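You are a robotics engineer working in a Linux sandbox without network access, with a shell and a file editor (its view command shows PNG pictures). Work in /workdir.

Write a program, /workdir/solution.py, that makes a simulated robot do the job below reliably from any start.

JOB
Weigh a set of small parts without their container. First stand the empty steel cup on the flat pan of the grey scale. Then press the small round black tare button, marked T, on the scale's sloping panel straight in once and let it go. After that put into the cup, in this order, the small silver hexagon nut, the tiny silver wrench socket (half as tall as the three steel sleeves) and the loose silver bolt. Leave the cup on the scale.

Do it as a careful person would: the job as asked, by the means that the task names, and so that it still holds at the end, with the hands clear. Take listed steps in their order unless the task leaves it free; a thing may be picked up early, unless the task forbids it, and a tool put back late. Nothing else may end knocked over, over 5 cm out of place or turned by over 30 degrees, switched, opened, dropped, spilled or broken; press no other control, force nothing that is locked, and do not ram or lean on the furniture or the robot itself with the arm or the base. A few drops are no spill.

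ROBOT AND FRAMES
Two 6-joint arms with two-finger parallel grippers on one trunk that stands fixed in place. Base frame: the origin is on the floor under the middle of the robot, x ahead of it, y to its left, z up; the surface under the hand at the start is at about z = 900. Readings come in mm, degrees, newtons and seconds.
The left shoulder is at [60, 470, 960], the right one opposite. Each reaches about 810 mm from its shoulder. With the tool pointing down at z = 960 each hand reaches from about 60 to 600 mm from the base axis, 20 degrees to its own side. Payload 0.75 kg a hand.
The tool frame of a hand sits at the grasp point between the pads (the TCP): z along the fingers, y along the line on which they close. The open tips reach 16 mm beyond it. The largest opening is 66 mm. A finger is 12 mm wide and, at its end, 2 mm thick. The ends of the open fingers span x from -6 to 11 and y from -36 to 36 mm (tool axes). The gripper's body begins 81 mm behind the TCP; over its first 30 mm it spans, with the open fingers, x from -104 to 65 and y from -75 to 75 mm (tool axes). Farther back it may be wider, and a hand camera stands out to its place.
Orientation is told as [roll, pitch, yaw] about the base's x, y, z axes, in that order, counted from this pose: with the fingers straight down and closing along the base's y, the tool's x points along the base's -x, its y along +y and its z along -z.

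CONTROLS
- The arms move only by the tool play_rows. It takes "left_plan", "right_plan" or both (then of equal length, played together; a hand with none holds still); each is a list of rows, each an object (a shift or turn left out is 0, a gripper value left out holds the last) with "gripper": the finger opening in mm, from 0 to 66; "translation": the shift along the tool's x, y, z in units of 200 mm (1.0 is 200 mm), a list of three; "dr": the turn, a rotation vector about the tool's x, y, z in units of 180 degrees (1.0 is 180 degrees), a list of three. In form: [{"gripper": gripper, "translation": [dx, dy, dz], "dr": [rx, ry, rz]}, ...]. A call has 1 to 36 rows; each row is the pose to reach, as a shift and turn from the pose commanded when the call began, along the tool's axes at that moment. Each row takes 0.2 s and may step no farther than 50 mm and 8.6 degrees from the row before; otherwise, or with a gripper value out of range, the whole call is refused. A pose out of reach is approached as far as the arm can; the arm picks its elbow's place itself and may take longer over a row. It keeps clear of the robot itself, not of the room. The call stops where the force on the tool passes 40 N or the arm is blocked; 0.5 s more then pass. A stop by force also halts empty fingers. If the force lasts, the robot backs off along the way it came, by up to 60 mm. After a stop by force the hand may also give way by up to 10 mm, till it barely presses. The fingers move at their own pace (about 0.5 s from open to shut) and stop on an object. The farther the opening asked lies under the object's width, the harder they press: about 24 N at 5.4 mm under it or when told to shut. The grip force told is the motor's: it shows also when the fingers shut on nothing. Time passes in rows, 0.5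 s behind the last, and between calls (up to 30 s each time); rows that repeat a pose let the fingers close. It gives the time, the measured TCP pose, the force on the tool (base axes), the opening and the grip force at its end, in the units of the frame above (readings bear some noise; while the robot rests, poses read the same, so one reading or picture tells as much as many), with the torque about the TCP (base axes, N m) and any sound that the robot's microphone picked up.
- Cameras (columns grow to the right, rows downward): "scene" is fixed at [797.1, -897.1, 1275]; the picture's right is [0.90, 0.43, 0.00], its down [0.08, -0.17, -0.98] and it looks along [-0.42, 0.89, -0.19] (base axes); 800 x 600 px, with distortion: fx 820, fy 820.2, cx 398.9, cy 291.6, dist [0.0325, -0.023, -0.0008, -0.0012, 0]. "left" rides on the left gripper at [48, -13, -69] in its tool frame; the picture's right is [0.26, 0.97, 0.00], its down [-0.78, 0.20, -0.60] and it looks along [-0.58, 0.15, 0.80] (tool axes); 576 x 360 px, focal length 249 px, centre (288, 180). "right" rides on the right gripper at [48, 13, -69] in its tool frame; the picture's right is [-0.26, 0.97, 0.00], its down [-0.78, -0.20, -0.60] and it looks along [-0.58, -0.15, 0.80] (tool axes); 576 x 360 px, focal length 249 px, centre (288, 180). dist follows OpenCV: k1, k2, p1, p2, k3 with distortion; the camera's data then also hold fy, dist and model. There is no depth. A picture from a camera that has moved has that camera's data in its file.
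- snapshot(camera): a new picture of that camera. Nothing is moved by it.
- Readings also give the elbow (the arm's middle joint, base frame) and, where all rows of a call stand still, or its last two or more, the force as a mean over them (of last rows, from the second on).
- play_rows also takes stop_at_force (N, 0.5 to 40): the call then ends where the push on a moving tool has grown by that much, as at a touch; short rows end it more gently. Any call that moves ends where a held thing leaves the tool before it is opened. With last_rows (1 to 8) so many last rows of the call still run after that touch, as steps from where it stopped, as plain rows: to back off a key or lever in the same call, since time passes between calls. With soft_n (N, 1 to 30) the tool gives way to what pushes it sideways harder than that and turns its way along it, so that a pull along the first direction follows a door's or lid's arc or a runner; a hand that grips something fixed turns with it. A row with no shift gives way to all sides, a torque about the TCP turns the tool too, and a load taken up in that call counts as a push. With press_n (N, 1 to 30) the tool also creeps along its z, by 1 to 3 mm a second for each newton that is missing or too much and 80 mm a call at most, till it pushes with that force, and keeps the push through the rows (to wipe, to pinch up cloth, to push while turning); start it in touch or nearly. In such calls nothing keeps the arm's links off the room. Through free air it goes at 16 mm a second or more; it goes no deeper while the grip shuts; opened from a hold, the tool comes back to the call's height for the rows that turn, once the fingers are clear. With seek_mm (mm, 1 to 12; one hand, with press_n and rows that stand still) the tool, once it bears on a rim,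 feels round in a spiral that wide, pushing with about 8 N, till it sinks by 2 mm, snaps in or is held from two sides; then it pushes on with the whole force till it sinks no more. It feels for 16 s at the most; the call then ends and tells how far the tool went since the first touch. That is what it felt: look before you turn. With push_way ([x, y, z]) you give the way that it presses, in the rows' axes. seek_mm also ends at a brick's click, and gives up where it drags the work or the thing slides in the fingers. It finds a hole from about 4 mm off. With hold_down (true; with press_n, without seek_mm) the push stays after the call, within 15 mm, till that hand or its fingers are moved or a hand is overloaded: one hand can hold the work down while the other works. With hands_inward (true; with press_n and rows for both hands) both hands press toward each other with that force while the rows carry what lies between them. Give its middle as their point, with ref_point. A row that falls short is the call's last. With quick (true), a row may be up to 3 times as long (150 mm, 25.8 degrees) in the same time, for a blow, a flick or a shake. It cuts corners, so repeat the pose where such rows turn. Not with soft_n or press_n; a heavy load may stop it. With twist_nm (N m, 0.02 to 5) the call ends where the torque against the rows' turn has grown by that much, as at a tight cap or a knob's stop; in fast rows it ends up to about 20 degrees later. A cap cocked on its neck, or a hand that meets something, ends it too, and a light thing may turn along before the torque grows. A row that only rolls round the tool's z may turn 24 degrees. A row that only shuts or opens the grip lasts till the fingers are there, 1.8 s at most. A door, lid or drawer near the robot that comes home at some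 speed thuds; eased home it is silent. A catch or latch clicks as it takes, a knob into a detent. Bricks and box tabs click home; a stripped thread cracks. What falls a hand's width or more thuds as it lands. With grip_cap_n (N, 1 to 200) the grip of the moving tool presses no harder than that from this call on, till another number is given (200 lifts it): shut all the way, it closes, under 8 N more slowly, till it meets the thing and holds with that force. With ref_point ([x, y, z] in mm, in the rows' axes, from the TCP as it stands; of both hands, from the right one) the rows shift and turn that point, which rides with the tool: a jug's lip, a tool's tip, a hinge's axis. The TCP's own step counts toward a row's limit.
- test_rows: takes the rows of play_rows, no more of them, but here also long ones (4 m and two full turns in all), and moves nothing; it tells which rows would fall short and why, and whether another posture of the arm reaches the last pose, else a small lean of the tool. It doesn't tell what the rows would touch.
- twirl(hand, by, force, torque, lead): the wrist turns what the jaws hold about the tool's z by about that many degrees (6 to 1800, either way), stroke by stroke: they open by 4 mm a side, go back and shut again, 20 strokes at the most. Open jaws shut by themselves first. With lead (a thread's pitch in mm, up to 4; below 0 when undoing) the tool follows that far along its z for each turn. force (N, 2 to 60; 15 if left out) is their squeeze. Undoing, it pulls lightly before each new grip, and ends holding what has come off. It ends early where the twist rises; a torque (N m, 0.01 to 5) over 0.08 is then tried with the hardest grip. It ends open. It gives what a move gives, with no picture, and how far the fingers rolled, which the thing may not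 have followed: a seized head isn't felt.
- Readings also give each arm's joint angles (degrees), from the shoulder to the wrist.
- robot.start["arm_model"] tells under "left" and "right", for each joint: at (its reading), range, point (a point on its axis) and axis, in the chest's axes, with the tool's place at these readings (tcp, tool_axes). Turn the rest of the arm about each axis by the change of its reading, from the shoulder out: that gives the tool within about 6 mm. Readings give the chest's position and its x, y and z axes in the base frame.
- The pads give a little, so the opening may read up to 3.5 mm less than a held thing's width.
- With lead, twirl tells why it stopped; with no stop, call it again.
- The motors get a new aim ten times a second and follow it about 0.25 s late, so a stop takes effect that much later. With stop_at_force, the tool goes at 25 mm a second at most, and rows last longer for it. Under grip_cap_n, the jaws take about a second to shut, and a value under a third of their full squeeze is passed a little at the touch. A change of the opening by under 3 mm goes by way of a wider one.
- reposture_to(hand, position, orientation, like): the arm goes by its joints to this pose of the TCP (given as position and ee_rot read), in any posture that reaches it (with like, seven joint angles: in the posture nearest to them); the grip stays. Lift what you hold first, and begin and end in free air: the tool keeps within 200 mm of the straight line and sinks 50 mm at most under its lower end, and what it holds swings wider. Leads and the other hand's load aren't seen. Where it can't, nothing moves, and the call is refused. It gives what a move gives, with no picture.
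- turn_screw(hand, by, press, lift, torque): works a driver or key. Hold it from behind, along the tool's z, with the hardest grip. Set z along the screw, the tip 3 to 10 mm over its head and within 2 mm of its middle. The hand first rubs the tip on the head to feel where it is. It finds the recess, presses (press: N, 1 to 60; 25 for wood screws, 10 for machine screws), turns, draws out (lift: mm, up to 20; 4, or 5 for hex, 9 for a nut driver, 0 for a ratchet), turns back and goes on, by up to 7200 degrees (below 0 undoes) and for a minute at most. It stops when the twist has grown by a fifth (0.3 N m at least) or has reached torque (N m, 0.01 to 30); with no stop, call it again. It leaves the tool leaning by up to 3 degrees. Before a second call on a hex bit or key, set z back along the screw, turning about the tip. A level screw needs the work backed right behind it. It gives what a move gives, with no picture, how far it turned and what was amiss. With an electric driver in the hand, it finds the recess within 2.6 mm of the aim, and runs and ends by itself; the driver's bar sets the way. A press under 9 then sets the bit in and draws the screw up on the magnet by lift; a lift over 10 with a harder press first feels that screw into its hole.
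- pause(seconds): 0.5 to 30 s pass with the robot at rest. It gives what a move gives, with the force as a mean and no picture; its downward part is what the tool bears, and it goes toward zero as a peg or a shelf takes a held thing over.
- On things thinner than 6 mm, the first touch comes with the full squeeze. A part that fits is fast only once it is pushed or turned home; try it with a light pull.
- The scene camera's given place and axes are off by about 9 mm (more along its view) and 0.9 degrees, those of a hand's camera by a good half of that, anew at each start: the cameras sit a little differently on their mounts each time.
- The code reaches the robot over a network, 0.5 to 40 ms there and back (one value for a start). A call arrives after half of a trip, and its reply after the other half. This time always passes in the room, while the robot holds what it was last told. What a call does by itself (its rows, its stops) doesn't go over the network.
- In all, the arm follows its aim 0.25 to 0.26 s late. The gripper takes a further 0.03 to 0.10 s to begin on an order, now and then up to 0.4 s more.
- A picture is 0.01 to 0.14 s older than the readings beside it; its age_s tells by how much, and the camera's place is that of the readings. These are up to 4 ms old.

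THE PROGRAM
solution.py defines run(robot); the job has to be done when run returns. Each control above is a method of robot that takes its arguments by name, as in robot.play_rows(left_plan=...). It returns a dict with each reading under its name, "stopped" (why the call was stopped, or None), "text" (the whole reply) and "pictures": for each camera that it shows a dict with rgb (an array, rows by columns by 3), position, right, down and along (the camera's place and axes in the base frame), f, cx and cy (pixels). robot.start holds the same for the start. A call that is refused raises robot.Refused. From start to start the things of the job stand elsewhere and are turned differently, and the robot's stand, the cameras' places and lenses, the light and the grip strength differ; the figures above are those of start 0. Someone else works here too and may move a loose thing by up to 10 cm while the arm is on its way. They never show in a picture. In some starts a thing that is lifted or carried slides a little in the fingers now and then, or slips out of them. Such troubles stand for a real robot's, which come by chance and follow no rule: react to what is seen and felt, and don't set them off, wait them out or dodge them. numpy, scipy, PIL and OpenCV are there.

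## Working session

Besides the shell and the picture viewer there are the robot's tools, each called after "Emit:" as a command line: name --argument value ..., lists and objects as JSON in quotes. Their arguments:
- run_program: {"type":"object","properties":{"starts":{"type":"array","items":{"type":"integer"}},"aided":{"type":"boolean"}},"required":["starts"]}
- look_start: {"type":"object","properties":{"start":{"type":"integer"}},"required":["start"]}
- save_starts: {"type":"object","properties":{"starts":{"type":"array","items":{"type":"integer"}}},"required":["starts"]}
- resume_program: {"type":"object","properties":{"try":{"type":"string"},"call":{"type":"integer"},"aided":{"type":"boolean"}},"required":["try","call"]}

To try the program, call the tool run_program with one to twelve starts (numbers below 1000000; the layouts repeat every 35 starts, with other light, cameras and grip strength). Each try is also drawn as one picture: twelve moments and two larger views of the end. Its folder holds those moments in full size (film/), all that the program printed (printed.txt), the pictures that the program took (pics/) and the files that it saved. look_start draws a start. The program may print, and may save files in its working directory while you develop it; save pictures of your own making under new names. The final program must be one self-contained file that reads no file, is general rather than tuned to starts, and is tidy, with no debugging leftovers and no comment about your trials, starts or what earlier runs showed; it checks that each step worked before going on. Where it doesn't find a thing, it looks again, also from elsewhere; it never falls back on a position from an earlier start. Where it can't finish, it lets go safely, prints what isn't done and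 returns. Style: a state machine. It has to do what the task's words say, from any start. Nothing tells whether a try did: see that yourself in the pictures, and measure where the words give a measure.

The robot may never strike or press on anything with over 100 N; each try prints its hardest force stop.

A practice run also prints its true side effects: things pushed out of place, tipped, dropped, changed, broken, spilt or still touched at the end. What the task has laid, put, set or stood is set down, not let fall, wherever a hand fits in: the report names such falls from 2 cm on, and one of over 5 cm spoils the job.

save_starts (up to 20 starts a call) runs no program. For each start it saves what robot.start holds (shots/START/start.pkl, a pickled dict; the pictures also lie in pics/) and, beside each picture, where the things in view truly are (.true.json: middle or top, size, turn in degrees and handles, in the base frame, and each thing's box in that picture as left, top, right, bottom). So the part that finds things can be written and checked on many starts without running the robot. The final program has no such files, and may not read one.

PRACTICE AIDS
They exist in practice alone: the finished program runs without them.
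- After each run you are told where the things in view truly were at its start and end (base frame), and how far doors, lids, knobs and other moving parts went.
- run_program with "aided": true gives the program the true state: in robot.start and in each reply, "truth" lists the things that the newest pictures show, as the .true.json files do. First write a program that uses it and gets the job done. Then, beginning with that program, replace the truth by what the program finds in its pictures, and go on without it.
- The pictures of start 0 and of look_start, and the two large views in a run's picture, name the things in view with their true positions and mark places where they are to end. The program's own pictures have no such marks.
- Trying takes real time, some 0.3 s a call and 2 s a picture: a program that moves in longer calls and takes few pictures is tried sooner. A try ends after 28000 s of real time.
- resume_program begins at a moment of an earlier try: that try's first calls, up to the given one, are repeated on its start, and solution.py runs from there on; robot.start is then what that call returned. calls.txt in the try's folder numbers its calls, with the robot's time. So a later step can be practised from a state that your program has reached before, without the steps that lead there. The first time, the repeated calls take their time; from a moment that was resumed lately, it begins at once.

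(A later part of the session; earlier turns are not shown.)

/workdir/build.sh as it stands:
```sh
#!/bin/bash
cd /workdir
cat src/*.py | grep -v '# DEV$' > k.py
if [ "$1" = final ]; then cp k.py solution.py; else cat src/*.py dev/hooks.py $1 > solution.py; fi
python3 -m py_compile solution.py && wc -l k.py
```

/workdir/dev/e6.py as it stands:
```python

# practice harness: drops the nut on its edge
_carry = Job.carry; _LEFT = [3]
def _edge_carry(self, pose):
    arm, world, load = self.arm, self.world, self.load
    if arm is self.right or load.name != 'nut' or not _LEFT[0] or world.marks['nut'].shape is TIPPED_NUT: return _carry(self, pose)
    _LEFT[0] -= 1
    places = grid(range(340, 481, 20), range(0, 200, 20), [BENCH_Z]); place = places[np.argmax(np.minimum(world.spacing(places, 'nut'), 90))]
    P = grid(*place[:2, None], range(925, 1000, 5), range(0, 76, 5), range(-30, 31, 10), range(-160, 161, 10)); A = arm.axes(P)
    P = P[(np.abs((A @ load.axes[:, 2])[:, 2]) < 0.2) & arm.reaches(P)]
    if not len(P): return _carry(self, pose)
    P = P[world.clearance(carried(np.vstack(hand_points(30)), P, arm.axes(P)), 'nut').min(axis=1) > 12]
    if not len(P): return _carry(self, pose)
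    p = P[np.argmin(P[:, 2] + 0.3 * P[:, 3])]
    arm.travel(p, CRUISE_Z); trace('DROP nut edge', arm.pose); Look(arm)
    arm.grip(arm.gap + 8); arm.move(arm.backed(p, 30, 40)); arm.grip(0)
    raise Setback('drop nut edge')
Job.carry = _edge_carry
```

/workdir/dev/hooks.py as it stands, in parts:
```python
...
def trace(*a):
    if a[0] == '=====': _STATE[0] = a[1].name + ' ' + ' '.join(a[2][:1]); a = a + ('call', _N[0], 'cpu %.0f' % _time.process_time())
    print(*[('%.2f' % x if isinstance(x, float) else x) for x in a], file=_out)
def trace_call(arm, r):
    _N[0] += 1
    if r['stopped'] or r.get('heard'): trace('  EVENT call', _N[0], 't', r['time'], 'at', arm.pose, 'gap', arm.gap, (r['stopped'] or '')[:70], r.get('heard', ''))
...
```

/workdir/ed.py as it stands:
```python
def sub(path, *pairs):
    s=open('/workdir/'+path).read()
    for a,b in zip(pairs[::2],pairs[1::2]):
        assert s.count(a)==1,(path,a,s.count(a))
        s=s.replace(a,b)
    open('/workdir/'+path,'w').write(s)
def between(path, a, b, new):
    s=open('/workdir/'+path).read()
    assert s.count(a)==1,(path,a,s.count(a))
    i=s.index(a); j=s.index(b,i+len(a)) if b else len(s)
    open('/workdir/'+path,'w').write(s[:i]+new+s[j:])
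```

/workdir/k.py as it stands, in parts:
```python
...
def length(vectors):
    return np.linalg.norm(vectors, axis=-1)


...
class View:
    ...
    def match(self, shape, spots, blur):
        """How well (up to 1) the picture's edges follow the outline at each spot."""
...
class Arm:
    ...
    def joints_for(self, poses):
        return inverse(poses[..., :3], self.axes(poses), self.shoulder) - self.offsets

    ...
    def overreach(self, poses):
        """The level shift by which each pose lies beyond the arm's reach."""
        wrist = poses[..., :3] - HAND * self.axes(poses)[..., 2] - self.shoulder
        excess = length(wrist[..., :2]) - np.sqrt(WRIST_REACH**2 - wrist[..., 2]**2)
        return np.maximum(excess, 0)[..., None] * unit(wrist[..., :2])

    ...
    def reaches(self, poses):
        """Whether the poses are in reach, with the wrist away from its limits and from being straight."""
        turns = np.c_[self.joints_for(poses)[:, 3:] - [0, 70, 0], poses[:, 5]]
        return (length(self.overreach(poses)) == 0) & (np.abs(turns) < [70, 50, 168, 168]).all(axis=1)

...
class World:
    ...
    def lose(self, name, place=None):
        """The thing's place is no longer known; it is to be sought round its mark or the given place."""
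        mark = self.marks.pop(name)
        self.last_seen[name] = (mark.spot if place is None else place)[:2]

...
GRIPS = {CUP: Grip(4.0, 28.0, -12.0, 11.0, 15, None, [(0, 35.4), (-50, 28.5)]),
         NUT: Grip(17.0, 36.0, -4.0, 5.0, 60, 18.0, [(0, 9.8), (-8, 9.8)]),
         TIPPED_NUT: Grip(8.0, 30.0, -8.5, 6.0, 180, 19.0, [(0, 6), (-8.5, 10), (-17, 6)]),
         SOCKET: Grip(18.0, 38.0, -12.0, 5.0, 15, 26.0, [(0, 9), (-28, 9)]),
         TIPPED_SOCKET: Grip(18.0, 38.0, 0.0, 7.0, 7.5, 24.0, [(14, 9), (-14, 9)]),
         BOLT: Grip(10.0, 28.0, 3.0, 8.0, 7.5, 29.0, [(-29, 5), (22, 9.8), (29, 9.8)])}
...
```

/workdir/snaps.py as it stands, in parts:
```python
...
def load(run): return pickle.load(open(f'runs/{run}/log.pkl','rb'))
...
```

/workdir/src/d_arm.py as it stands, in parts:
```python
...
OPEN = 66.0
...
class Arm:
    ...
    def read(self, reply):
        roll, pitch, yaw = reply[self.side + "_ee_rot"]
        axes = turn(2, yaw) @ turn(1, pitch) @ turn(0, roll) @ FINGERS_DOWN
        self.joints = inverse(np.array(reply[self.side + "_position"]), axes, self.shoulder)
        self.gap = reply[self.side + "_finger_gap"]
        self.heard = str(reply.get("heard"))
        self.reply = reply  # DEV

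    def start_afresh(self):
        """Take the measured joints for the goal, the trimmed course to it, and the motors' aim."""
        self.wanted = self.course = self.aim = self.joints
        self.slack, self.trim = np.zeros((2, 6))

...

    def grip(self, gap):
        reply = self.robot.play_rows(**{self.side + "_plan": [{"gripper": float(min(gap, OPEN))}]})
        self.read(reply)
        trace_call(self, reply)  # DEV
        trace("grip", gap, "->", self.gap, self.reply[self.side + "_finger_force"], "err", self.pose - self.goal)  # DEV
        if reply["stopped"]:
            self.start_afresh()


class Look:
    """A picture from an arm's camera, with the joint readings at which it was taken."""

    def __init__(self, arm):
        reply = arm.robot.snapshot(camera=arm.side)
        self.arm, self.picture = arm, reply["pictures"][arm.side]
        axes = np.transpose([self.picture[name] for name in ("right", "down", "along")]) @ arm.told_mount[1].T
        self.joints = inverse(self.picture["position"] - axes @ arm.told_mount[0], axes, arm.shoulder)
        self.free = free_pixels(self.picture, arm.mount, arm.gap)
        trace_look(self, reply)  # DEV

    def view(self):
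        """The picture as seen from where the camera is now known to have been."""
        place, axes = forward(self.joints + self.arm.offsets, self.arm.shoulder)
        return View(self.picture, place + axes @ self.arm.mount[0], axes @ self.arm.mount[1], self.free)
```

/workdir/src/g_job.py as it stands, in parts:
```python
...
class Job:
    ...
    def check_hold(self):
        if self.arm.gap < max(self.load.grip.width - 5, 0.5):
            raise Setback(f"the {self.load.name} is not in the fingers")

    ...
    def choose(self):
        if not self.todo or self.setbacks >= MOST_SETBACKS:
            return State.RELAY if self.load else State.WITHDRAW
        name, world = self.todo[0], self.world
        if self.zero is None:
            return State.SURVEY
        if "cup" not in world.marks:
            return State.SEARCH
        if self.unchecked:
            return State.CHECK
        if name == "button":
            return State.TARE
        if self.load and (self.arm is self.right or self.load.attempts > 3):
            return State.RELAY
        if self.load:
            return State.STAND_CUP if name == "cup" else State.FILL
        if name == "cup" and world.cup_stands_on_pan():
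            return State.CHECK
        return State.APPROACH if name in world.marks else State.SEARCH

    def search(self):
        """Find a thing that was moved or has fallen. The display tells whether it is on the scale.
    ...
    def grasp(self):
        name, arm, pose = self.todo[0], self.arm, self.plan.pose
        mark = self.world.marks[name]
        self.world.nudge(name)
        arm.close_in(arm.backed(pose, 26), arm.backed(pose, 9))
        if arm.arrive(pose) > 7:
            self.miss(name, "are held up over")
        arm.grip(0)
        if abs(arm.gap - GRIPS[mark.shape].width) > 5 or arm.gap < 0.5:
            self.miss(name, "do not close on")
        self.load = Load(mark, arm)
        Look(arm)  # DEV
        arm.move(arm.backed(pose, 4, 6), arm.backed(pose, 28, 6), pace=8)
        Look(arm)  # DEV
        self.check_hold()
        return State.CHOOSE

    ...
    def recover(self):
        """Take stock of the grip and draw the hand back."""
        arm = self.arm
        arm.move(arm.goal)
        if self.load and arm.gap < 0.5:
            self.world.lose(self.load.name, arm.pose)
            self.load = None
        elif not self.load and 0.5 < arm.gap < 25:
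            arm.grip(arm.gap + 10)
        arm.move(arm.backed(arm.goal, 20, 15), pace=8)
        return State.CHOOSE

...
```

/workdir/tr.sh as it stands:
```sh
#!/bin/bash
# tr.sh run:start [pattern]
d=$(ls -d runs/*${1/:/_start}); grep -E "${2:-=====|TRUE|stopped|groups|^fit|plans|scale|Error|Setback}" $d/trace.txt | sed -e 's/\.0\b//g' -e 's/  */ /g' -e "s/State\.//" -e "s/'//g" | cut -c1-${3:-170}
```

Emit:
run_program --starts '[41,45,54,64]' --aided true

```text
start 41: the program ran to its end; ended at 384 s after 191 calls; force stops 0; side effects: none; picture: runs/018_start41/film.png
truly, at the start (base frame, mm): steel cup middle [413.0, 83.0, 925.0], turned -90.0 degrees; parts scale pan top [560.0, 350.0, 1005.0], turned -90.0 degrees; parts scale tare button middle [396.0, 290.0, 964.0], slid to -0.0 (shut 0.0, open 2.0); nut middle [353.0, -4.0, 904.0], turned -85.0 degrees; socket middle [502.0, 132.0, 914.0], turned -54.0 degrees; bolt middle [485.0, -118.0, 909.0], turned -2.0 degrees; parts scale middle [540.0, 350.0, 1110.0], turned -90.0 degrees; vee block middle [625.0, -480.0, 944.0], turned -86.0 degrees; vee block middle [610.0, -325.0, 922.0], turned -2.0 degrees; steel sleeve middle [600.0, -230.0, 927.0], turned -90.0 degrees; right bench drawer middle [494.0, -469.0, 754.0], slid to 0.0 (shut 0.0, open 360.0)
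truly, at the end (base frame, mm): steel cup middle [524.0, 350.0, 1030.0], turned -52.0 degrees; parts scale pan top [560.0, 350.0, 1005.0], turned -90.0 degrees; parts scale tare button middle [396.0, 290.0, 964.0], slid to -0.0 (shut 0.0, open 2.0); hand brush middle [389.0, 650.0, 939.0], turned 0.0 degrees; parts scale middle [540.0, 350.0, 1110.0], turned -90.0 degrees; vee block middle [625.0, -480.0, 944.0], turned -86.0 degrees; vee block middle [610.0, -325.0, 922.0], turned -2.0 degrees; steel sleeve middle [600.0, -230.0, 927.0], turned -90.0 degrees; right bench drawer middle [494.0, -469.0, 754.0], slid to 0.0 (shut 0.0, open 360.0); wire wheel deburrer plug middle [650.0, 687.0, 985.0], turned 0.0 degrees
truly, parts that move: parts scale tare button slides from 0 (shut) to 2 (open) mm: -0 at the start, -0 to 2 on the way, -0 at the end; right bench drawer slides from 0 (shut) to 360 (open) mm: 0 at the start, 0 to 0 on the way, 0 at the end; left bench drawer slides from 0 (shut) to 360 (open) mm: 0 at the start, 0 to 0 on the way, 0 at the end; ink pad lid turns from 0 (shut) to 175 (open) degrees: -0 at the start, -0 to -0 on the way, -0 at the end; deburrer power button slides from 0 (shut) to 4 (open) mm: -0 at the start, -0 to -0 on the way, -0 at the end

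start 45: the program ran to its end; ended at 328 s after 170 calls; force stops 0; side effects: none; picture: runs/018_start45/film.png
truly, at the start (base frame, mm): steel cup middle [524.0, 61.0, 925.0], turned -12.0 degrees; parts scale pan top [560.0, 350.0, 1005.0], turned -90.0 degrees; parts scale tare button middle [396.0, 290.0, 964.0], slid to -0.0 (shut 0.0, open 2.0); nut middle [315.0, 209.0, 904.0], turned -124.0 degrees; socket middle [339.0, 104.0, 914.0], turned 10.0 degrees; bolt middle [434.0, 63.0, 909.0], turned 11.0 degrees; parts scale middle [540.0, 350.0, 1110.0], turned -90.0 degrees; vee block middle [625.0, -480.0, 944.0], turned -86.0 degrees; vee block middle [610.0, -325.0, 922.0], turned -2.0 degrees; right bench drawer middle [494.0, -469.0, 754.0], slid to 0.0 (shut 0.0, open 360.0); steel sleeve middle [600.0, -230.0, 927.0], turned -90.0 degrees
truly, at the end (base frame, mm): steel cup middle [521.0, 345.0, 1030.0], turned 11.0 degrees; parts scale pan top [560.0, 350.0, 1005.0], turned -90.0 degrees; parts scale tare button middle [396.0, 290.0, 964.0], slid to -0.0 (shut 0.0, open 2.0); hand brush middle [389.0, 650.0, 939.0], turned 0.0 degrees; parts scale middle [540.0, 350.0, 1110.0], turned -90.0 degrees; vee block middle [625.0, -480.0, 944.0], turned -86.0 degrees; vee block middle [610.0, -325.0, 922.0], turned -2.0 degrees; right bench drawer middle [494.0, -469.0, 754.0], slid to 0.0 (shut 0.0, open 360.0); steel sleeve middle [600.0, -230.0, 927.0], turned -90.0 degrees; wire wheel deburrer plug middle [650.0, 687.0, 985.0], turned 0.0 degrees; setup block middle [615.0, -725.0, 934.0], turned 2.0 degrees
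truly, parts that move: parts scale tare button slides from 0 (shut) to 2 (open) mm: -0 at the start, -0 to 2 on the way, -0 at the end; right bench drawer slides from 0 (shut) to 360 (open) mm: 0 at the start, 0 to 0 on the way, 0 at the end; left bench drawer slides from 0 (shut) to 360 (open) mm: 0 at the start, 0 to 0 on the way, 0 at the end; ink pad lid turns from 0 (shut) to 175 (open) degrees: -0 at the start, -0 to -0 on the way, -0 at the end; deburrer power button slides from 0 (shut) to 4 (open) mm: -0 at the start, -0 to -0 on the way, -0 at the end; wire wheel turns from 0 (shut) to 360 (open) degrees: 0 at the start, 0 to 0 on the way, 0 at the end

start 54: the program ran to its end; ended at 313 s after 163 calls; force stops 0; side effects: none; picture: runs/018_start54/film.png
truly, at the start (base frame, mm): steel cup middle [465.0, 90.0, 925.0], turned 140.0 degrees; parts scale pan top [560.0, 350.0, 1005.0], turned -90.0 degrees; parts scale tare button middle [396.0, 290.0, 964.0], slid to -0.0 (shut 0.0, open 2.0); nut middle [331.0, -8.0, 904.0], turned 81.0 degrees; socket middle [452.0, 5.0, 914.0], turned 153.0 degrees; bolt middle [446.0, -77.0, 909.0], turned -31.0 degrees; parts scale middle [540.0, 350.0, 1110.0], turned -90.0 degrees; vee block middle [625.0, -480.0, 944.0], turned -86.0 degrees; vee block middle [610.0, -325.0, 922.0], turned -2.0 degrees; steel sleeve middle [600.0, -230.0, 927.0], turned -90.0 degrees; right bench drawer middle [494.0, -469.0, 754.0], slid to 0.0 (shut 0.0, open 360.0)
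truly, at the end (base frame, mm): steel cup middle [515.0, 349.0, 1030.0], turned 168.0 degrees; parts scale tare button middle [396.0, 290.0, 964.0], slid to -0.0 (shut 0.0, open 2.0); hand brush middle [389.0, 650.0, 939.0], turned 0.0 degrees; parts scale middle [540.0, 350.0, 1110.0], turned -90.0 degrees; vee block middle [625.0, -480.0, 944.0], turned -86.0 degrees; vee block middle [610.0, -325.0, 922.0], turned -2.0 degrees; wire wheel deburrer plug middle [650.0, 687.0, 985.0], turned 0.0 degrees; right bench drawer middle [494.0, -469.0, 754.0], slid to 0.0 (shut 0.0, open 360.0); steel sleeve middle [600.0, -230.0, 927.0], turned -90.0 degrees; setup block middle [615.0, -725.0, 934.0], turned 2.0 degrees
truly, parts that move: parts scale tare button slides from 0 (shut) to 2 (open) mm: -0 at the start, -0 to 2 on the way, -0 at the end; right bench drawer slides from 0 (shut) to 360 (open) mm: 0 at the start, 0 to 0 on the way, 0 at the end; left bench drawer slides from 0 (shut) to 360 (open) mm: 0 at the start, 0 to 0 on the way, 0 at the end; ink pad lid turns from 0 (shut) to 175 (open) degrees: -0 at the start, -0 to -0 on the way, -0 at the end; wire wheel turns from 0 (shut) to 360 (open) degrees: 0 at the start, 0 to 0 on the way, 0 at the end

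start 64: the program ran to its end; ended at 339 s after 168 calls; force stops 0; side effects: none; picture: runs/018_start64/film.png
truly, at the start (base frame, mm): steel cup middle [538.0, 274.0, 925.0], turned -45.0 degrees; parts scale pan top [510.0, 500.0, 1005.0], turned -90.0 degrees; parts scale tare button middle [346.0, 440.0, 964.0], slid to -0.0 (shut 0.0, open 2.0); nut middle [305.0, 236.0, 904.0], turned -173.0 degrees; socket middle [390.0, 307.0, 914.0], turned 45.0 degrees; bolt middle [484.0, 31.0, 909.0], turned -93.0 degrees; parts scale middle [490.0, 500.0, 1110.0], turned -90.0 degrees; setup block middle [565.0, -575.0, 934.0], turned 2.0 degrees; vee block middle [575.0, -330.0, 944.0], turned -86.0 degrees; angle plate middle [585.0, -670.0, 957.0], turned -95.0 degrees; left bench drawer middle [444.0, 471.0, 754.0], slid to 0.0 (shut 0.0, open 360.0); hand brush middle [339.0, 800.0, 939.0], turned 0.0 degrees
truly, at the end (base frame, mm): steel cup middle [469.0, 495.0, 1030.0], turned -17.0 degrees; parts scale pan top [510.0, 500.0, 1005.0], turned -90.0 degrees; parts scale tare button middle [346.0, 440.0, 964.0], slid to -0.0 (shut 0.0, open 2.0); parts scale middle [490.0, 500.0, 1110.0], turned -90.0 degrees; setup block middle [565.0, -575.0, 934.0], turned 2.0 degrees; hand brush middle [339.0, 800.0, 939.0], turned 0.0 degrees; angle plate middle [585.0, -670.0, 957.0], turned -95.0 degrees; vee block middle [560.0, -175.0, 922.0], turned -2.0 degrees
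truly, parts that move: parts scale tare button slides from 0 (shut) to 2 (open) mm: -0 at the start, -0 to 2 on the way, -0 at the end; left bench drawer slides from 0 (shut) to 360 (open) mm: 0 at the start, 0 to 0 on the way, 0 at the end; right bench drawer slides from 0 (shut) to 360 (open) mm: 0 at the start, 0 to 0 on the way, 0 at the end; ink pad lid turns from 0 (shut) to 175 (open) degrees: -0 at the start, -0 to -0 on the way, -0 at the end; wire wheel turns from 0 (shut) to 360 (open) degrees: 0 at the start, 0 to 0 on the way, 0 at the end
```

```bash
cd /workdir && python3 au.py 18 2>&1 | sed 's/| ev.*| fall/fall/' | cut -c1-420; python3 - <<'E'
from ed import *
sub('dev/e6.py','range(925, 1000, 5), range(0, 76, 5), range(-30, 31, 10)','range(925, 1000, 5), range(-20, 41, 10), range(-80, 81, 5)',
'& arm.reaches(P)]','& (np.abs(arm.joints_for(P)[:, 3:] - [0, 70, 0]) < [110, 50, 165]).all(axis=1) & (length(arm.overreach(P)) == 0)]')
E
./build.sh dev/e6.py
```

```text
18:41 fall n 22>13 s 33>25 b 39>29 | end n r11 z13 t0 s r15 z24 t28 b r2 z29 t25 cupshift 2 | room 0.6 3.4 1.5 | disp 91.5/99.8 | clicks 1 dz 4.6 | setbacks 0
18:45 fall n 30>13 s 33>23 b 40>27 | end n r9 z13 t0 s r17 z23 t0 b r1 z27 t34 cupshift 3 | room 1.8 3.0 3.4 | disp 89.5/99.5 | clicks 1 dz 4.1 | setbacks 0
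18:54 fall n 29>13 s 34>23 b 37>28 | end n r9 z13 t0 s r17 z23 t0 b r2 z28 t47 cupshift 5 | room 1.7 2.7 4.2 | disp 89.5/99.3 | clicks 1 dz 2.5 | setbacks 0
18:64 fall n 25>13 s 31>23 b 36>29 | end n r12 z13 t0 s r17 z23 t0 b r3 z29 t39 cupshift 6 | room 1.3 4.2 2.5 | disp 89.9/99.5 | clicks 1 dz 4.1 | setbacks 0
1292 k.py
```

Emit:
run_program --starts '[49,68,64]' --aided true

```text
start 49: the program ran to its end; ended at 428 s after 216 calls; force stops 0; side effects: none; picture: runs/019_start49/film.png
truly, at the start (base frame, mm): steel cup middle [506.0, 166.0, 925.0], turned 169.0 degrees; parts scale pan top [510.0, 400.0, 1005.0], turned -90.0 degrees; parts scale tare button middle [346.0, 340.0, 964.0], slid to -0.0 (shut 0.0, open 2.0); nut middle [434.0, 137.0, 904.0], turned -16.0 degrees; socket middle [282.0, 150.0, 914.0], turned 81.0 degrees; bolt middle [340.0, 1.0, 909.0], turned 131.0 degrees; parts scale middle [490.0, 400.0, 1110.0], turned -90.0 degrees; vee block middle [575.0, -430.0, 944.0], turned -86.0 degrees; setup block middle [565.0, -675.0, 934.0], turned 2.0 degrees; vee block middle [560.0, -275.0, 922.0], turned -2.0 degrees; left bench drawer middle [444.0, 371.0, 754.0], slid to 0.0 (shut 0.0, open 360.0); steel sleeve middle [550.0, -180.0, 927.0], turned -90.0 degrees
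truly, at the end (base frame, mm): steel cup middle [468.0, 406.0, 1030.0], turned -156.0 degrees; parts scale pan top [510.0, 400.0, 1005.0], turned -90.0 degrees; parts scale tare button middle [346.0, 340.0, 964.0], slid to -0.0 (shut 0.0, open 2.0); parts scale middle [490.0, 400.0, 1110.0], turned -90.0 degrees; hand brush middle [339.0, 700.0, 939.0], turned 0.0 degrees; vee block middle [575.0, -430.0, 944.0], turned -86.0 degrees; setup block middle [565.0, -675.0, 934.0], turned 2.0 degrees; vee block middle [560.0, -275.0, 922.0], turned -2.0 degrees; wire wheel deburrer plug middle [600.0, 737.0, 985.0], turned 0.0 degrees; left bench drawer middle [444.0, 371.0, 754.0], slid to 0.0 (shut 0.0, open 360.0); steel sleeve middle [550.0, -180.0, 927.0], turned -90.0 degrees
truly, parts that move: parts scale tare button slides from 0 (shut) to 2 (open) mm: -0 at the start, -0 to 2.1 on the way, -0 at the end; left bench drawer slides from 0 (shut) to 360 (open) mm: 0 at the start, 0 to 0 on the way, 0 at the end; ink pad lid turns from 0 (shut) to 175 (open) degrees: -0 at the start, -0 to -0 on the way, -0 at the end; right bench drawer slides from 0 (shut) to 360 (open) mm: 0 at the start, 0 to 0 on the way, 0 at the end
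approach: the cup is not where it was
fill: drop nut edge
fill: drop nut edge
fill: drop nut edge

start 68: the program ran to its end; ended at 484 s after 244 calls; force stops 1, the hardest at 40 N; side effects: none; picture: runs/019_start68/film.png
truly, at the start (base frame, mm): steel cup middle [496.0, 177.0, 925.0], turned 94.0 degrees; parts scale pan top [510.0, 400.0, 1005.0], turned -90.0 degrees; parts scale tare button middle [346.0, 340.0, 964.0], slid to -0.0 (shut 0.0, open 2.0); nut middle [268.0, 220.0, 904.0], turned -86.0 degrees; socket middle [398.0, 133.0, 914.0], turned 62.0 degrees; bolt middle [398.0, -45.0, 909.0], turned 17.0 degrees; parts scale middle [490.0, 400.0, 1110.0], turned -90.0 degrees; vee block middle [575.0, -430.0, 944.0], turned -86.0 degrees; vee block middle [560.0, -275.0, 922.0], turned -2.0 degrees; setup block middle [565.0, -675.0, 934.0], turned 2.0 degrees; steel sleeve middle [550.0, -180.0, 927.0], turned -90.0 degrees
truly, at the end (base frame, mm): steel cup middle [468.0, 401.0, 1030.0], turned 121.0 degrees; parts scale pan top [510.0, 400.0, 1005.0], turned -90.0 degrees; parts scale tare button middle [346.0, 340.0, 964.0], slid to -0.0 (shut 0.0, open 2.0); parts scale middle [490.0, 400.0, 1110.0], turned -90.0 degrees; hand brush middle [339.0, 700.0, 939.0], turned 0.0 degrees; vee block middle [575.0, -430.0, 944.0], turned -86.0 degrees; vee block middle [560.0, -275.0, 922.0], turned -2.0 degrees; setup block middle [565.0, -675.0, 934.0], turned 2.0 degrees; wire wheel deburrer plug middle [600.0, 737.0, 985.0], turned 0.0 degrees; steel sleeve middle [550.0, -180.0, 927.0], turned -90.0 degrees
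truly, parts that move: parts scale tare button slides from 0 (shut) to 2 (open) mm: -0 at the start, -0 to 2 on the way, -0 at the end; ink pad lid turns from 0 (shut) to 175 (open) degrees: -0 at the start, -0 to -0 on the way, -0 at the end; left bench drawer slides from 0 (shut) to 360 (open) mm: 0 at the start, 0 to 0 on the way, 0 at the end; deburrer power button slides from 0 (shut) to 4 (open) mm: -0 at the start, -0 to -0 on the way, -0 at the end
fill: drop nut edge
fill: drop nut edge
fill: drop nut edge

start 64: the program ran to its end; ended at 409 s after 210 calls; force stops 0; side effects: none; picture: runs/019_start64/film.png
truly, at the start (base frame, mm): steel cup middle [538.0, 274.0, 925.0], turned -45.0 degrees; parts scale pan top [510.0, 500.0, 1005.0], turned -90.0 degrees; parts scale tare button middle [346.0, 440.0, 964.0], slid to -0.0 (shut 0.0, open 2.0); nut middle [305.0, 236.0, 904.0], turned -173.0 degrees; socket middle [390.0, 307.0, 914.0], turned 45.0 degrees; bolt middle [484.0, 31.0, 909.0], turned -93.0 degrees; parts scale middle [490.0, 500.0, 1110.0], turned -90.0 degrees; setup block middle [565.0, -575.0, 934.0], turned 2.0 degrees; vee block middle [575.0, -330.0, 944.0], turned -86.0 degrees; angle plate middle [585.0, -670.0, 957.0], turned -95.0 degrees; left bench drawer middle [444.0, 471.0, 754.0], slid to 0.0 (shut 0.0, open 360.0); hand brush middle [339.0, 800.0, 939.0], turned 0.0 degrees
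truly, at the end (base frame, mm): steel cup middle [471.0, 503.0, 1030.0], turned -18.0 degrees; parts scale pan top [510.0, 500.0, 1005.0], turned -90.0 degrees; parts scale tare button middle [346.0, 440.0, 964.0], slid to -0.0 (shut 0.0, open 2.0); parts scale middle [490.0, 500.0, 1110.0], turned -90.0 degrees; setup block middle [565.0, -575.0, 934.0], turned 2.0 degrees; hand brush middle [339.0, 800.0, 939.0], turned 0.0 degrees; angle plate middle [585.0, -670.0, 957.0], turned -95.0 degrees; vee block middle [560.0, -175.0, 922.0], turned -2.0 degrees
truly, parts that move: parts scale tare button slides from 0 (shut) to 2 (open) mm: -0 at the start, -0 to 2.1 on the way, -0 at the end; left bench drawer slides from 0 (shut) to 360 (open) mm: 0 at the start, 0 to 0 on the way, 0 at the end; right bench drawer slides from 0 (shut) to 360 (open) mm: 0 at the start, 0 to 0 on the way, 0 at the end; ink pad lid turns from 0 (shut) to 175 (open) degrees: -0 at the start, -0 to -0 on the way, -0 at the end; wire wheel turns from 0 (shut) to 360 (open) degrees: 0 at the start, 0 to 0 on the way, 0 at the end
fill: drop nut edge
```

```bash
cd /workdir && python3 au.py 19 2>&1 | sed 's/| ev.*| fall/fall/' | cut -c1-420; ./tr.sh 19:64 "." 170 | awk '/DROP/{p=1} /===== CHECK .nut/{p=0} p' | grep -E "TRUE|groups|fit nut|plans|grip 0|load"; echo; ./tr.sh 19:68 "." 170 | grep -B7 -A6 "EVENT.*stopped" | grep -v adjust; ./tr.sh 19:68 "groups nut" 100 | tail -4;  ./tr.sh 19:49 "groups nut" 100 | tail -3
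```

```text
19:49 fall n 27>13 s 32>23 b 33>31 | end n r12 z13 t180 s r17 z23 t0 b r5 z31 t30 cupshift 6 | room 1.9 1.9 1.9 1.7 2.9 1.2 | disp 90.3/99.6 | clicks 1 dz 5. | setbacks 4
19:64 fall n 28>17 s 31>23 b 39>27 | end n r15 z17 t90 s r19 z23 t0 b r1 z27 t24 cupshift 4 | room 1.6 4.2 3.3 4.1 | disp 90.0/99.5 | clicks 1 dz 4.5 | setbacks 1
19:68 fall n 27>13 s 33>23 b 37>29 | end n r8 z13 t180 s r18 z23 t0 b r4 z29 t34 cupshift 1 | room 1.8 2.6 1.5 1.7 3.5 4.1 | disp 90.3/99.6 | clicks 1 dz 4. | setbacks 3
 look 30 TRUE nut [335, -6, 967] y-51 t80 INHAND [ 2.6 -1.3 7.9]
grip 0 -> 0.00 23.50 err [ 0.9 -2. -2.4 -0.6 -0.1 -0.2]
 look 31 TRUE nut [367, -71, 908] y122 t90 
groups nut 0.19 TIPPED [363. -76. 917. 121.] 31:0.59 | 0.02 TIPPED [568. 11. 917. 53.] 31:0.42 | true [367, -71, 908]
groups nut 0.33 TIPPED [362. -76. 917. 121.] 32:0.67,31:0.59 | 0.06 TIPPED [ 251. -109. 917. 0.] 32:0.46 | true [367, -71, 908]
groups nut 0.33 TIPPED [362. -76. 917. 121.] 32:0.67,31:0.59 | 0.06 TIPPED [ 251. -109. 917. 0.] 32:0.46 | true [367, -71, 908]
groups nut 0.33 TIPPED [362. -76. 917. 121.] 32:0.67,31:0.59,34:0.41 | 0.06 TIPPED [ 251. -109. 917. 0.] 32:0.46 | true [367, -71, 908]
groups nut 0.38 TIPPED [362. -76. 917. 121.] 32:0.67,35:0.59,31:0.59 | 0.06 TIPPED [ 251. -109. 917. 0.] 32:0.46 | true [367, -71, 908]
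groups nut 0.41 TIPPED [362. -76. 917. 121.] 32:0.67,35:0.59,31:0.59 | 0.07 TIPPED [242. -43. 917. 3.] 36:0.47 | true [367, -71, 908]
plans 8.45 [362.1 -75.8 918.9 18. 0.5 1.7] 0.00 [360.7 -73.4 918.5 -0. 0. 67.9]
fit nut was [362.2 -76. 917. 120.7] [1.4 0.4 0. 2.4] 0.52 [-0.8 3.4 0. 4.6] 0.30 true [367, -71, 908]
fit nut was [362.2 -76. 917. 120.7] [0.7 0.8 0. 3.1] 0.50 [ -7. 9.1 0. -82.8] 0.40 true [367, -71, 908]
grip 0 -> 7.60 32.10 err [ 1.1 -1.3 0.6 0.4 0.1 -0.2]
load [ 4.8 -0. 10. ] [-0.3 0. -0.9]
 look 39 TRUE nut [367, -72, 908] y122 t90 INHAND [ 5.7 6.2 10. ]
 look 40 TRUE nut [362, -65, 945] y122 t90 INHAND [5.8 5.5 9.5]
 look 41 TRUE nut [443, 495, 1122] y-176 t91 INHAND [ 5.1 4.4 10.2]
 look 42 TRUE nut [463, 492, 1028] y-180 t100 INHAND [5.1 4.4 9. ]
 look 43 TRUE cup [471, 500, 1030] y-21 t0 nut [459, 490, 1017] y-175 t90 

 look 26 
fit nut was [264.6 223.5 908. 37.1] [-0. 0.6 0. -2.8] 0.87 true [268, 220, 904]
===== GRASP [nut, socket, bolt] call 74 cpu 72
 75 l 2 [267. 225.5 941. -0. 0. 84. ] err [-0.4 -0.9 -0.9 0.1 -0.1 0.4] F [-1. -2. 7.] gap 35.60 t 155.40
 76 l 3 [267. 225.5 924. -0. 0. 84. ] err [ 0.4 1.1 -0.5 0.2 0.2 0.1] F [1. 1. 6.] gap 35.60 t 156.70
 77 l 3 [267. 225.5 915. -0. 0. 84. ] err [ 1.1 0.4 0.2 0.1 0.2 -0. ] F [ 1. 1. 12.] gap 36.00 t 158.10
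 EVENT call 78 t 158.80 at [268.1 226.3 915.3 -0.1 0.1 83.5] gap 15.50 stopped in row 1 (left hand): the force on the tool passed its limit a 
grip 0 -> 15.50 28.00 err [ 1.1 0.7 0.3 -0.1 0.1 -0.6]
load [ 4.3 -0. 11.3] [-0. 0. -1.]
 look 27 TRUE nut [268, 220, 904] y-87 t0 INHAND [ 2.9 -5.3 11.2]
 80 l 5 [267. 225.5 949. -0. 0. 84. ] err [-0.5 -1. -0.1 -0.1 0.3 0.6] F [ 2. -2. -9.] gap 16.90 t 160.80
 look 28 TRUE INHAND [ 1.1 -4.7 44.8]
===== CHOOSE [nut, socket, bolt] call 81 cpu 72
groups nut 0.38 [265. 224. 908. 31.] 30:0.78 | 0.09 TIPPED [263. 221. 917. 1.] 30:0.49 | true [268, 
groups nut 0.52 [265. 224. 908. 31.] 30:0.78,31:0.75 | 0.09 TIPPED [263. 221. 917. 1.] 30:0.49 | tru
groups nut 0.48 [354. 116. 908. 4.] 37:0.88 | 0.12 TIPPED [242. -36. 917. -1.] 37:0.52 | true [357, 
groups nut 0.48 [339. 100. 908. 1.] 43:0.88 | 0.08 TIPPED [240. 200. 917. 0.] 43:0.48 | true [341, 9
groups nut 1.25 [438. 141. 908. 49.] 12:0.89,9:0.89,5:0.89 | 0.07 [287. 149. 908. 5.] 4:0.45,6:0.44,
groups nut 1.26 [435. 134. 908. 49.] 5:0.89,12:0.89,9:0.89 | 0.06 [284. 153. 908. 5.] 4:0.45,6:0.44 
groups nut 0.50 [380. 113. 908. 15.] 35:0.90 | 0.02 TIPPED [263. 330. 917. -0.] 35:0.42 | true [382,
```

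```bash
cd /workdir && ls runs/019_start68; sed -n 76,81p runs/019_start68/calls.txt; python3 - <<'E'
import pickle, numpy as np, glob, re
np.set_printoptions(precision=1, suppress=True, linewidth=220)
M=pickle.load(open('runs/019_start68/moves.pkl','rb'))
for m in M:
    if m['n'] in (77,80,82,83): print(m['n'],[l for l in m['reply']['text'].split('\n') if l.startswith('left_f')], m['err'])
# grip forces when holding, and z-force on arrival
F={}
for f in sorted(glob.glob('runs/01[0-9]*/trace.txt')):
    st='';prev=[]
    for l in open(f):
        if l.startswith('====='): st=' '.join(l.split()[1:3])
        m=re.match(r'\s+\d+ [lr] \d+ \[(.*?)\] err \[(.*?)\] F \[(.*?)\]',l)
        if m: prev.append([np.array(x.split(),float) for x in m.groups()])
        m=re.match(r'grip 0 -> (\S+) (\S+)',l)
        if m and 'GRASP' in st: F.setdefault(st,[]).append([*map(float,m.groups()),prev[-1][1][2],prev[-1][2][2]-prev[-2][2][2]])
for k,v in F.items(): print(k,len(v),'[gap, force, dz, dFz] percentiles\n',np.percentile(v,[0,10,50,90,100],axis=0).T)
E
```

```text
calls.txt
film
film.png
fits.png
looks.pkl
moves.pkl
pics
printed.txt
solution.py
trace.txt
76 156.7 s play_rows
77 158.1 s play_rows
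78 158.8 s play_rows
79 158.9 s snapshot
80 160.8 s play_rows
81 160.8 s snapshot
77 ['left_ft_force: [1.3, 0.7, 11.5]', 'left_ft_torque: [0.39, 0.49, -0.01]', 'left_finger_gap: 36.0', 'left_finger_force: 0.1'] [ 1.1  0.4  0.2  0.1  0.2 -0. ]
80 ['left_ft_force: [1.5, -2.0, -9.1]', 'left_ft_torque: [-0.31, -0.2, -0.02]', 'left_finger_gap: 16.9', 'left_finger_force: 0.0'] [-0.5 -1.  -0.1 -0.1  0.3  0.6]
83 ['left_ft_force: [-9.7, 17.0, 3.1]', 'left_ft_torque: [0.24, -0.12, 0.31]', 'left_finger_gap: 16.9', 'left_finger_force: 0.1'] [ 0.4  1.5 -3.3 -1.6  0.7 -0.2]
State.GRASP ['cup', 53 [gap, force, dz, dFz] percentiles
 [[  2.1   2.9   3.4   4.8   6.6]
 [ 19.5  23.2  32.4  33.4  33.5]
 [ -8.   -1.6   0.2   2.4   4. ]
 [-12.   -3.8   0.    5.    8. ]]
State.GRASP ['nut', 58 [gap, force, dz, dFz] percentiles
 [[ 7.6 15.2 15.4 15.5 17.3]
 [20.2 23.2 32.2 33.2 33.6]
 [-1.6 -0.4  0.3  1.3  2.4]
 [-2.  -1.   1.   8.  11. ]]
State.GRASP ['socket', 55 [gap, force, dz, dFz] percentiles
 [[ 15.8  16.   16.3  18.4  18.6]
 [ 19.6  22.5  32.2  33.1  33.3]
 [ -1.9  -1.2   0.3   1.7   4. ]
 [-11.   -1.6   0.    2.    9. ]]
State.GRASP ['bolt'] 63 [gap, force, dz, dFz] percentiles
 [[ 8.1  8.2  8.4  8.6  8.8]
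 [19.7 23.3 32.5 33.1 33.5]
 [-1.  -0.4  0.9  2.8  4. ]
 [-7.  -2.   1.   4.   9. ]]
```

```bash
cd /workdir && python3 - <<'E'
from ed import *
between('src/d_arm.py','    def grip(self','class Look','''    def grip(self, gap):
        """Open or shut the fingers. A stop by force halts them, so the order is then given again."""
        for _ in range(3):
            reply = self.robot.play_rows(**{self.side + "_plan": [{"gripper": float(min(gap, OPEN))}]})
            self.read(reply)
            trace_call(self, reply)  # DEV
            trace("grip", gap, "->", self.gap, self.reply[self.side + "_finger_force"], "err", self.pose - self.goal)  # DEV
            if not reply["stopped"]:
                return
            self.start_afresh()


''')
sub('src/d_arm.py','''        self.heard =''','''        self.holds = self.gap > 0.5 and reply[self.side + "_finger_force"] > 5
        self.heard =''')
sub('src/g_job.py','if self.arm.gap < max(self.load.grip.width - 5, 0.5):','if not self.arm.holds:',
'if abs(arm.gap - GRIPS[mark.shape].width) > 5 or arm.gap < 0.5:','if not arm.holds or abs(arm.gap - GRIPS[mark.shape].width) > 5:',
'''        if self.load and arm.gap < 0.5:
            self.world.lose(self.load.name, arm.pose)
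            self.load = None
        elif not self.load and 0.5 < arm.gap < 25:
''','''        if self.load:
            arm.grip(0)
            if not arm.holds:
                self.world.lose(self.load.name, arm.pose)
                self.load = None
        elif arm.holds:
''')
sub('dev/hooks.py',"[:70]","[:150]")
E
./build.sh; grep -h "^grip" runs/01[5-9]*/trace.txt | awk '$2>0 {print int($5)}' | sort -n | uniq -c; python3 - <<'E'
import pickle, numpy as np, glob
v=[]
for f in glob.glob('/workdir/runs/01[0-9]*/moves.pkl'):
    for m in pickle.load(open(f,'rb')):
        r=m['reply'];s=m['side']
        if 0.5<r[s+'_finger_gap']<19 and not m['tag'].startswith('FILL'): v.append((r[s+'_finger_force'],r[s+'_finger_gap'],f[14:26],m['tag']))
print(sorted(v)[:8])
E
```

```text
1298 k.py
    546 0
[(0.0, 16.9, '019_start68/', 'GRASP nut'), (19.4, 15.7, '014_start27/', 'GRASP nut'), (19.6, 5.1, '014_start27/', 'STAND_CUP cup'), (19.6, 8.6, '014_start27/', 'RELAY bolt'), (19.7, 3.8, '014_start27/', 'GRASP cup'), (19.9, 5.1, '014_start27/', 'GRASP cup'), (19.9, 8.6, '014_start27/', 'GRASP bolt'), (19.9, 8.6, '014_start27/', 'RELAY bolt')]
```

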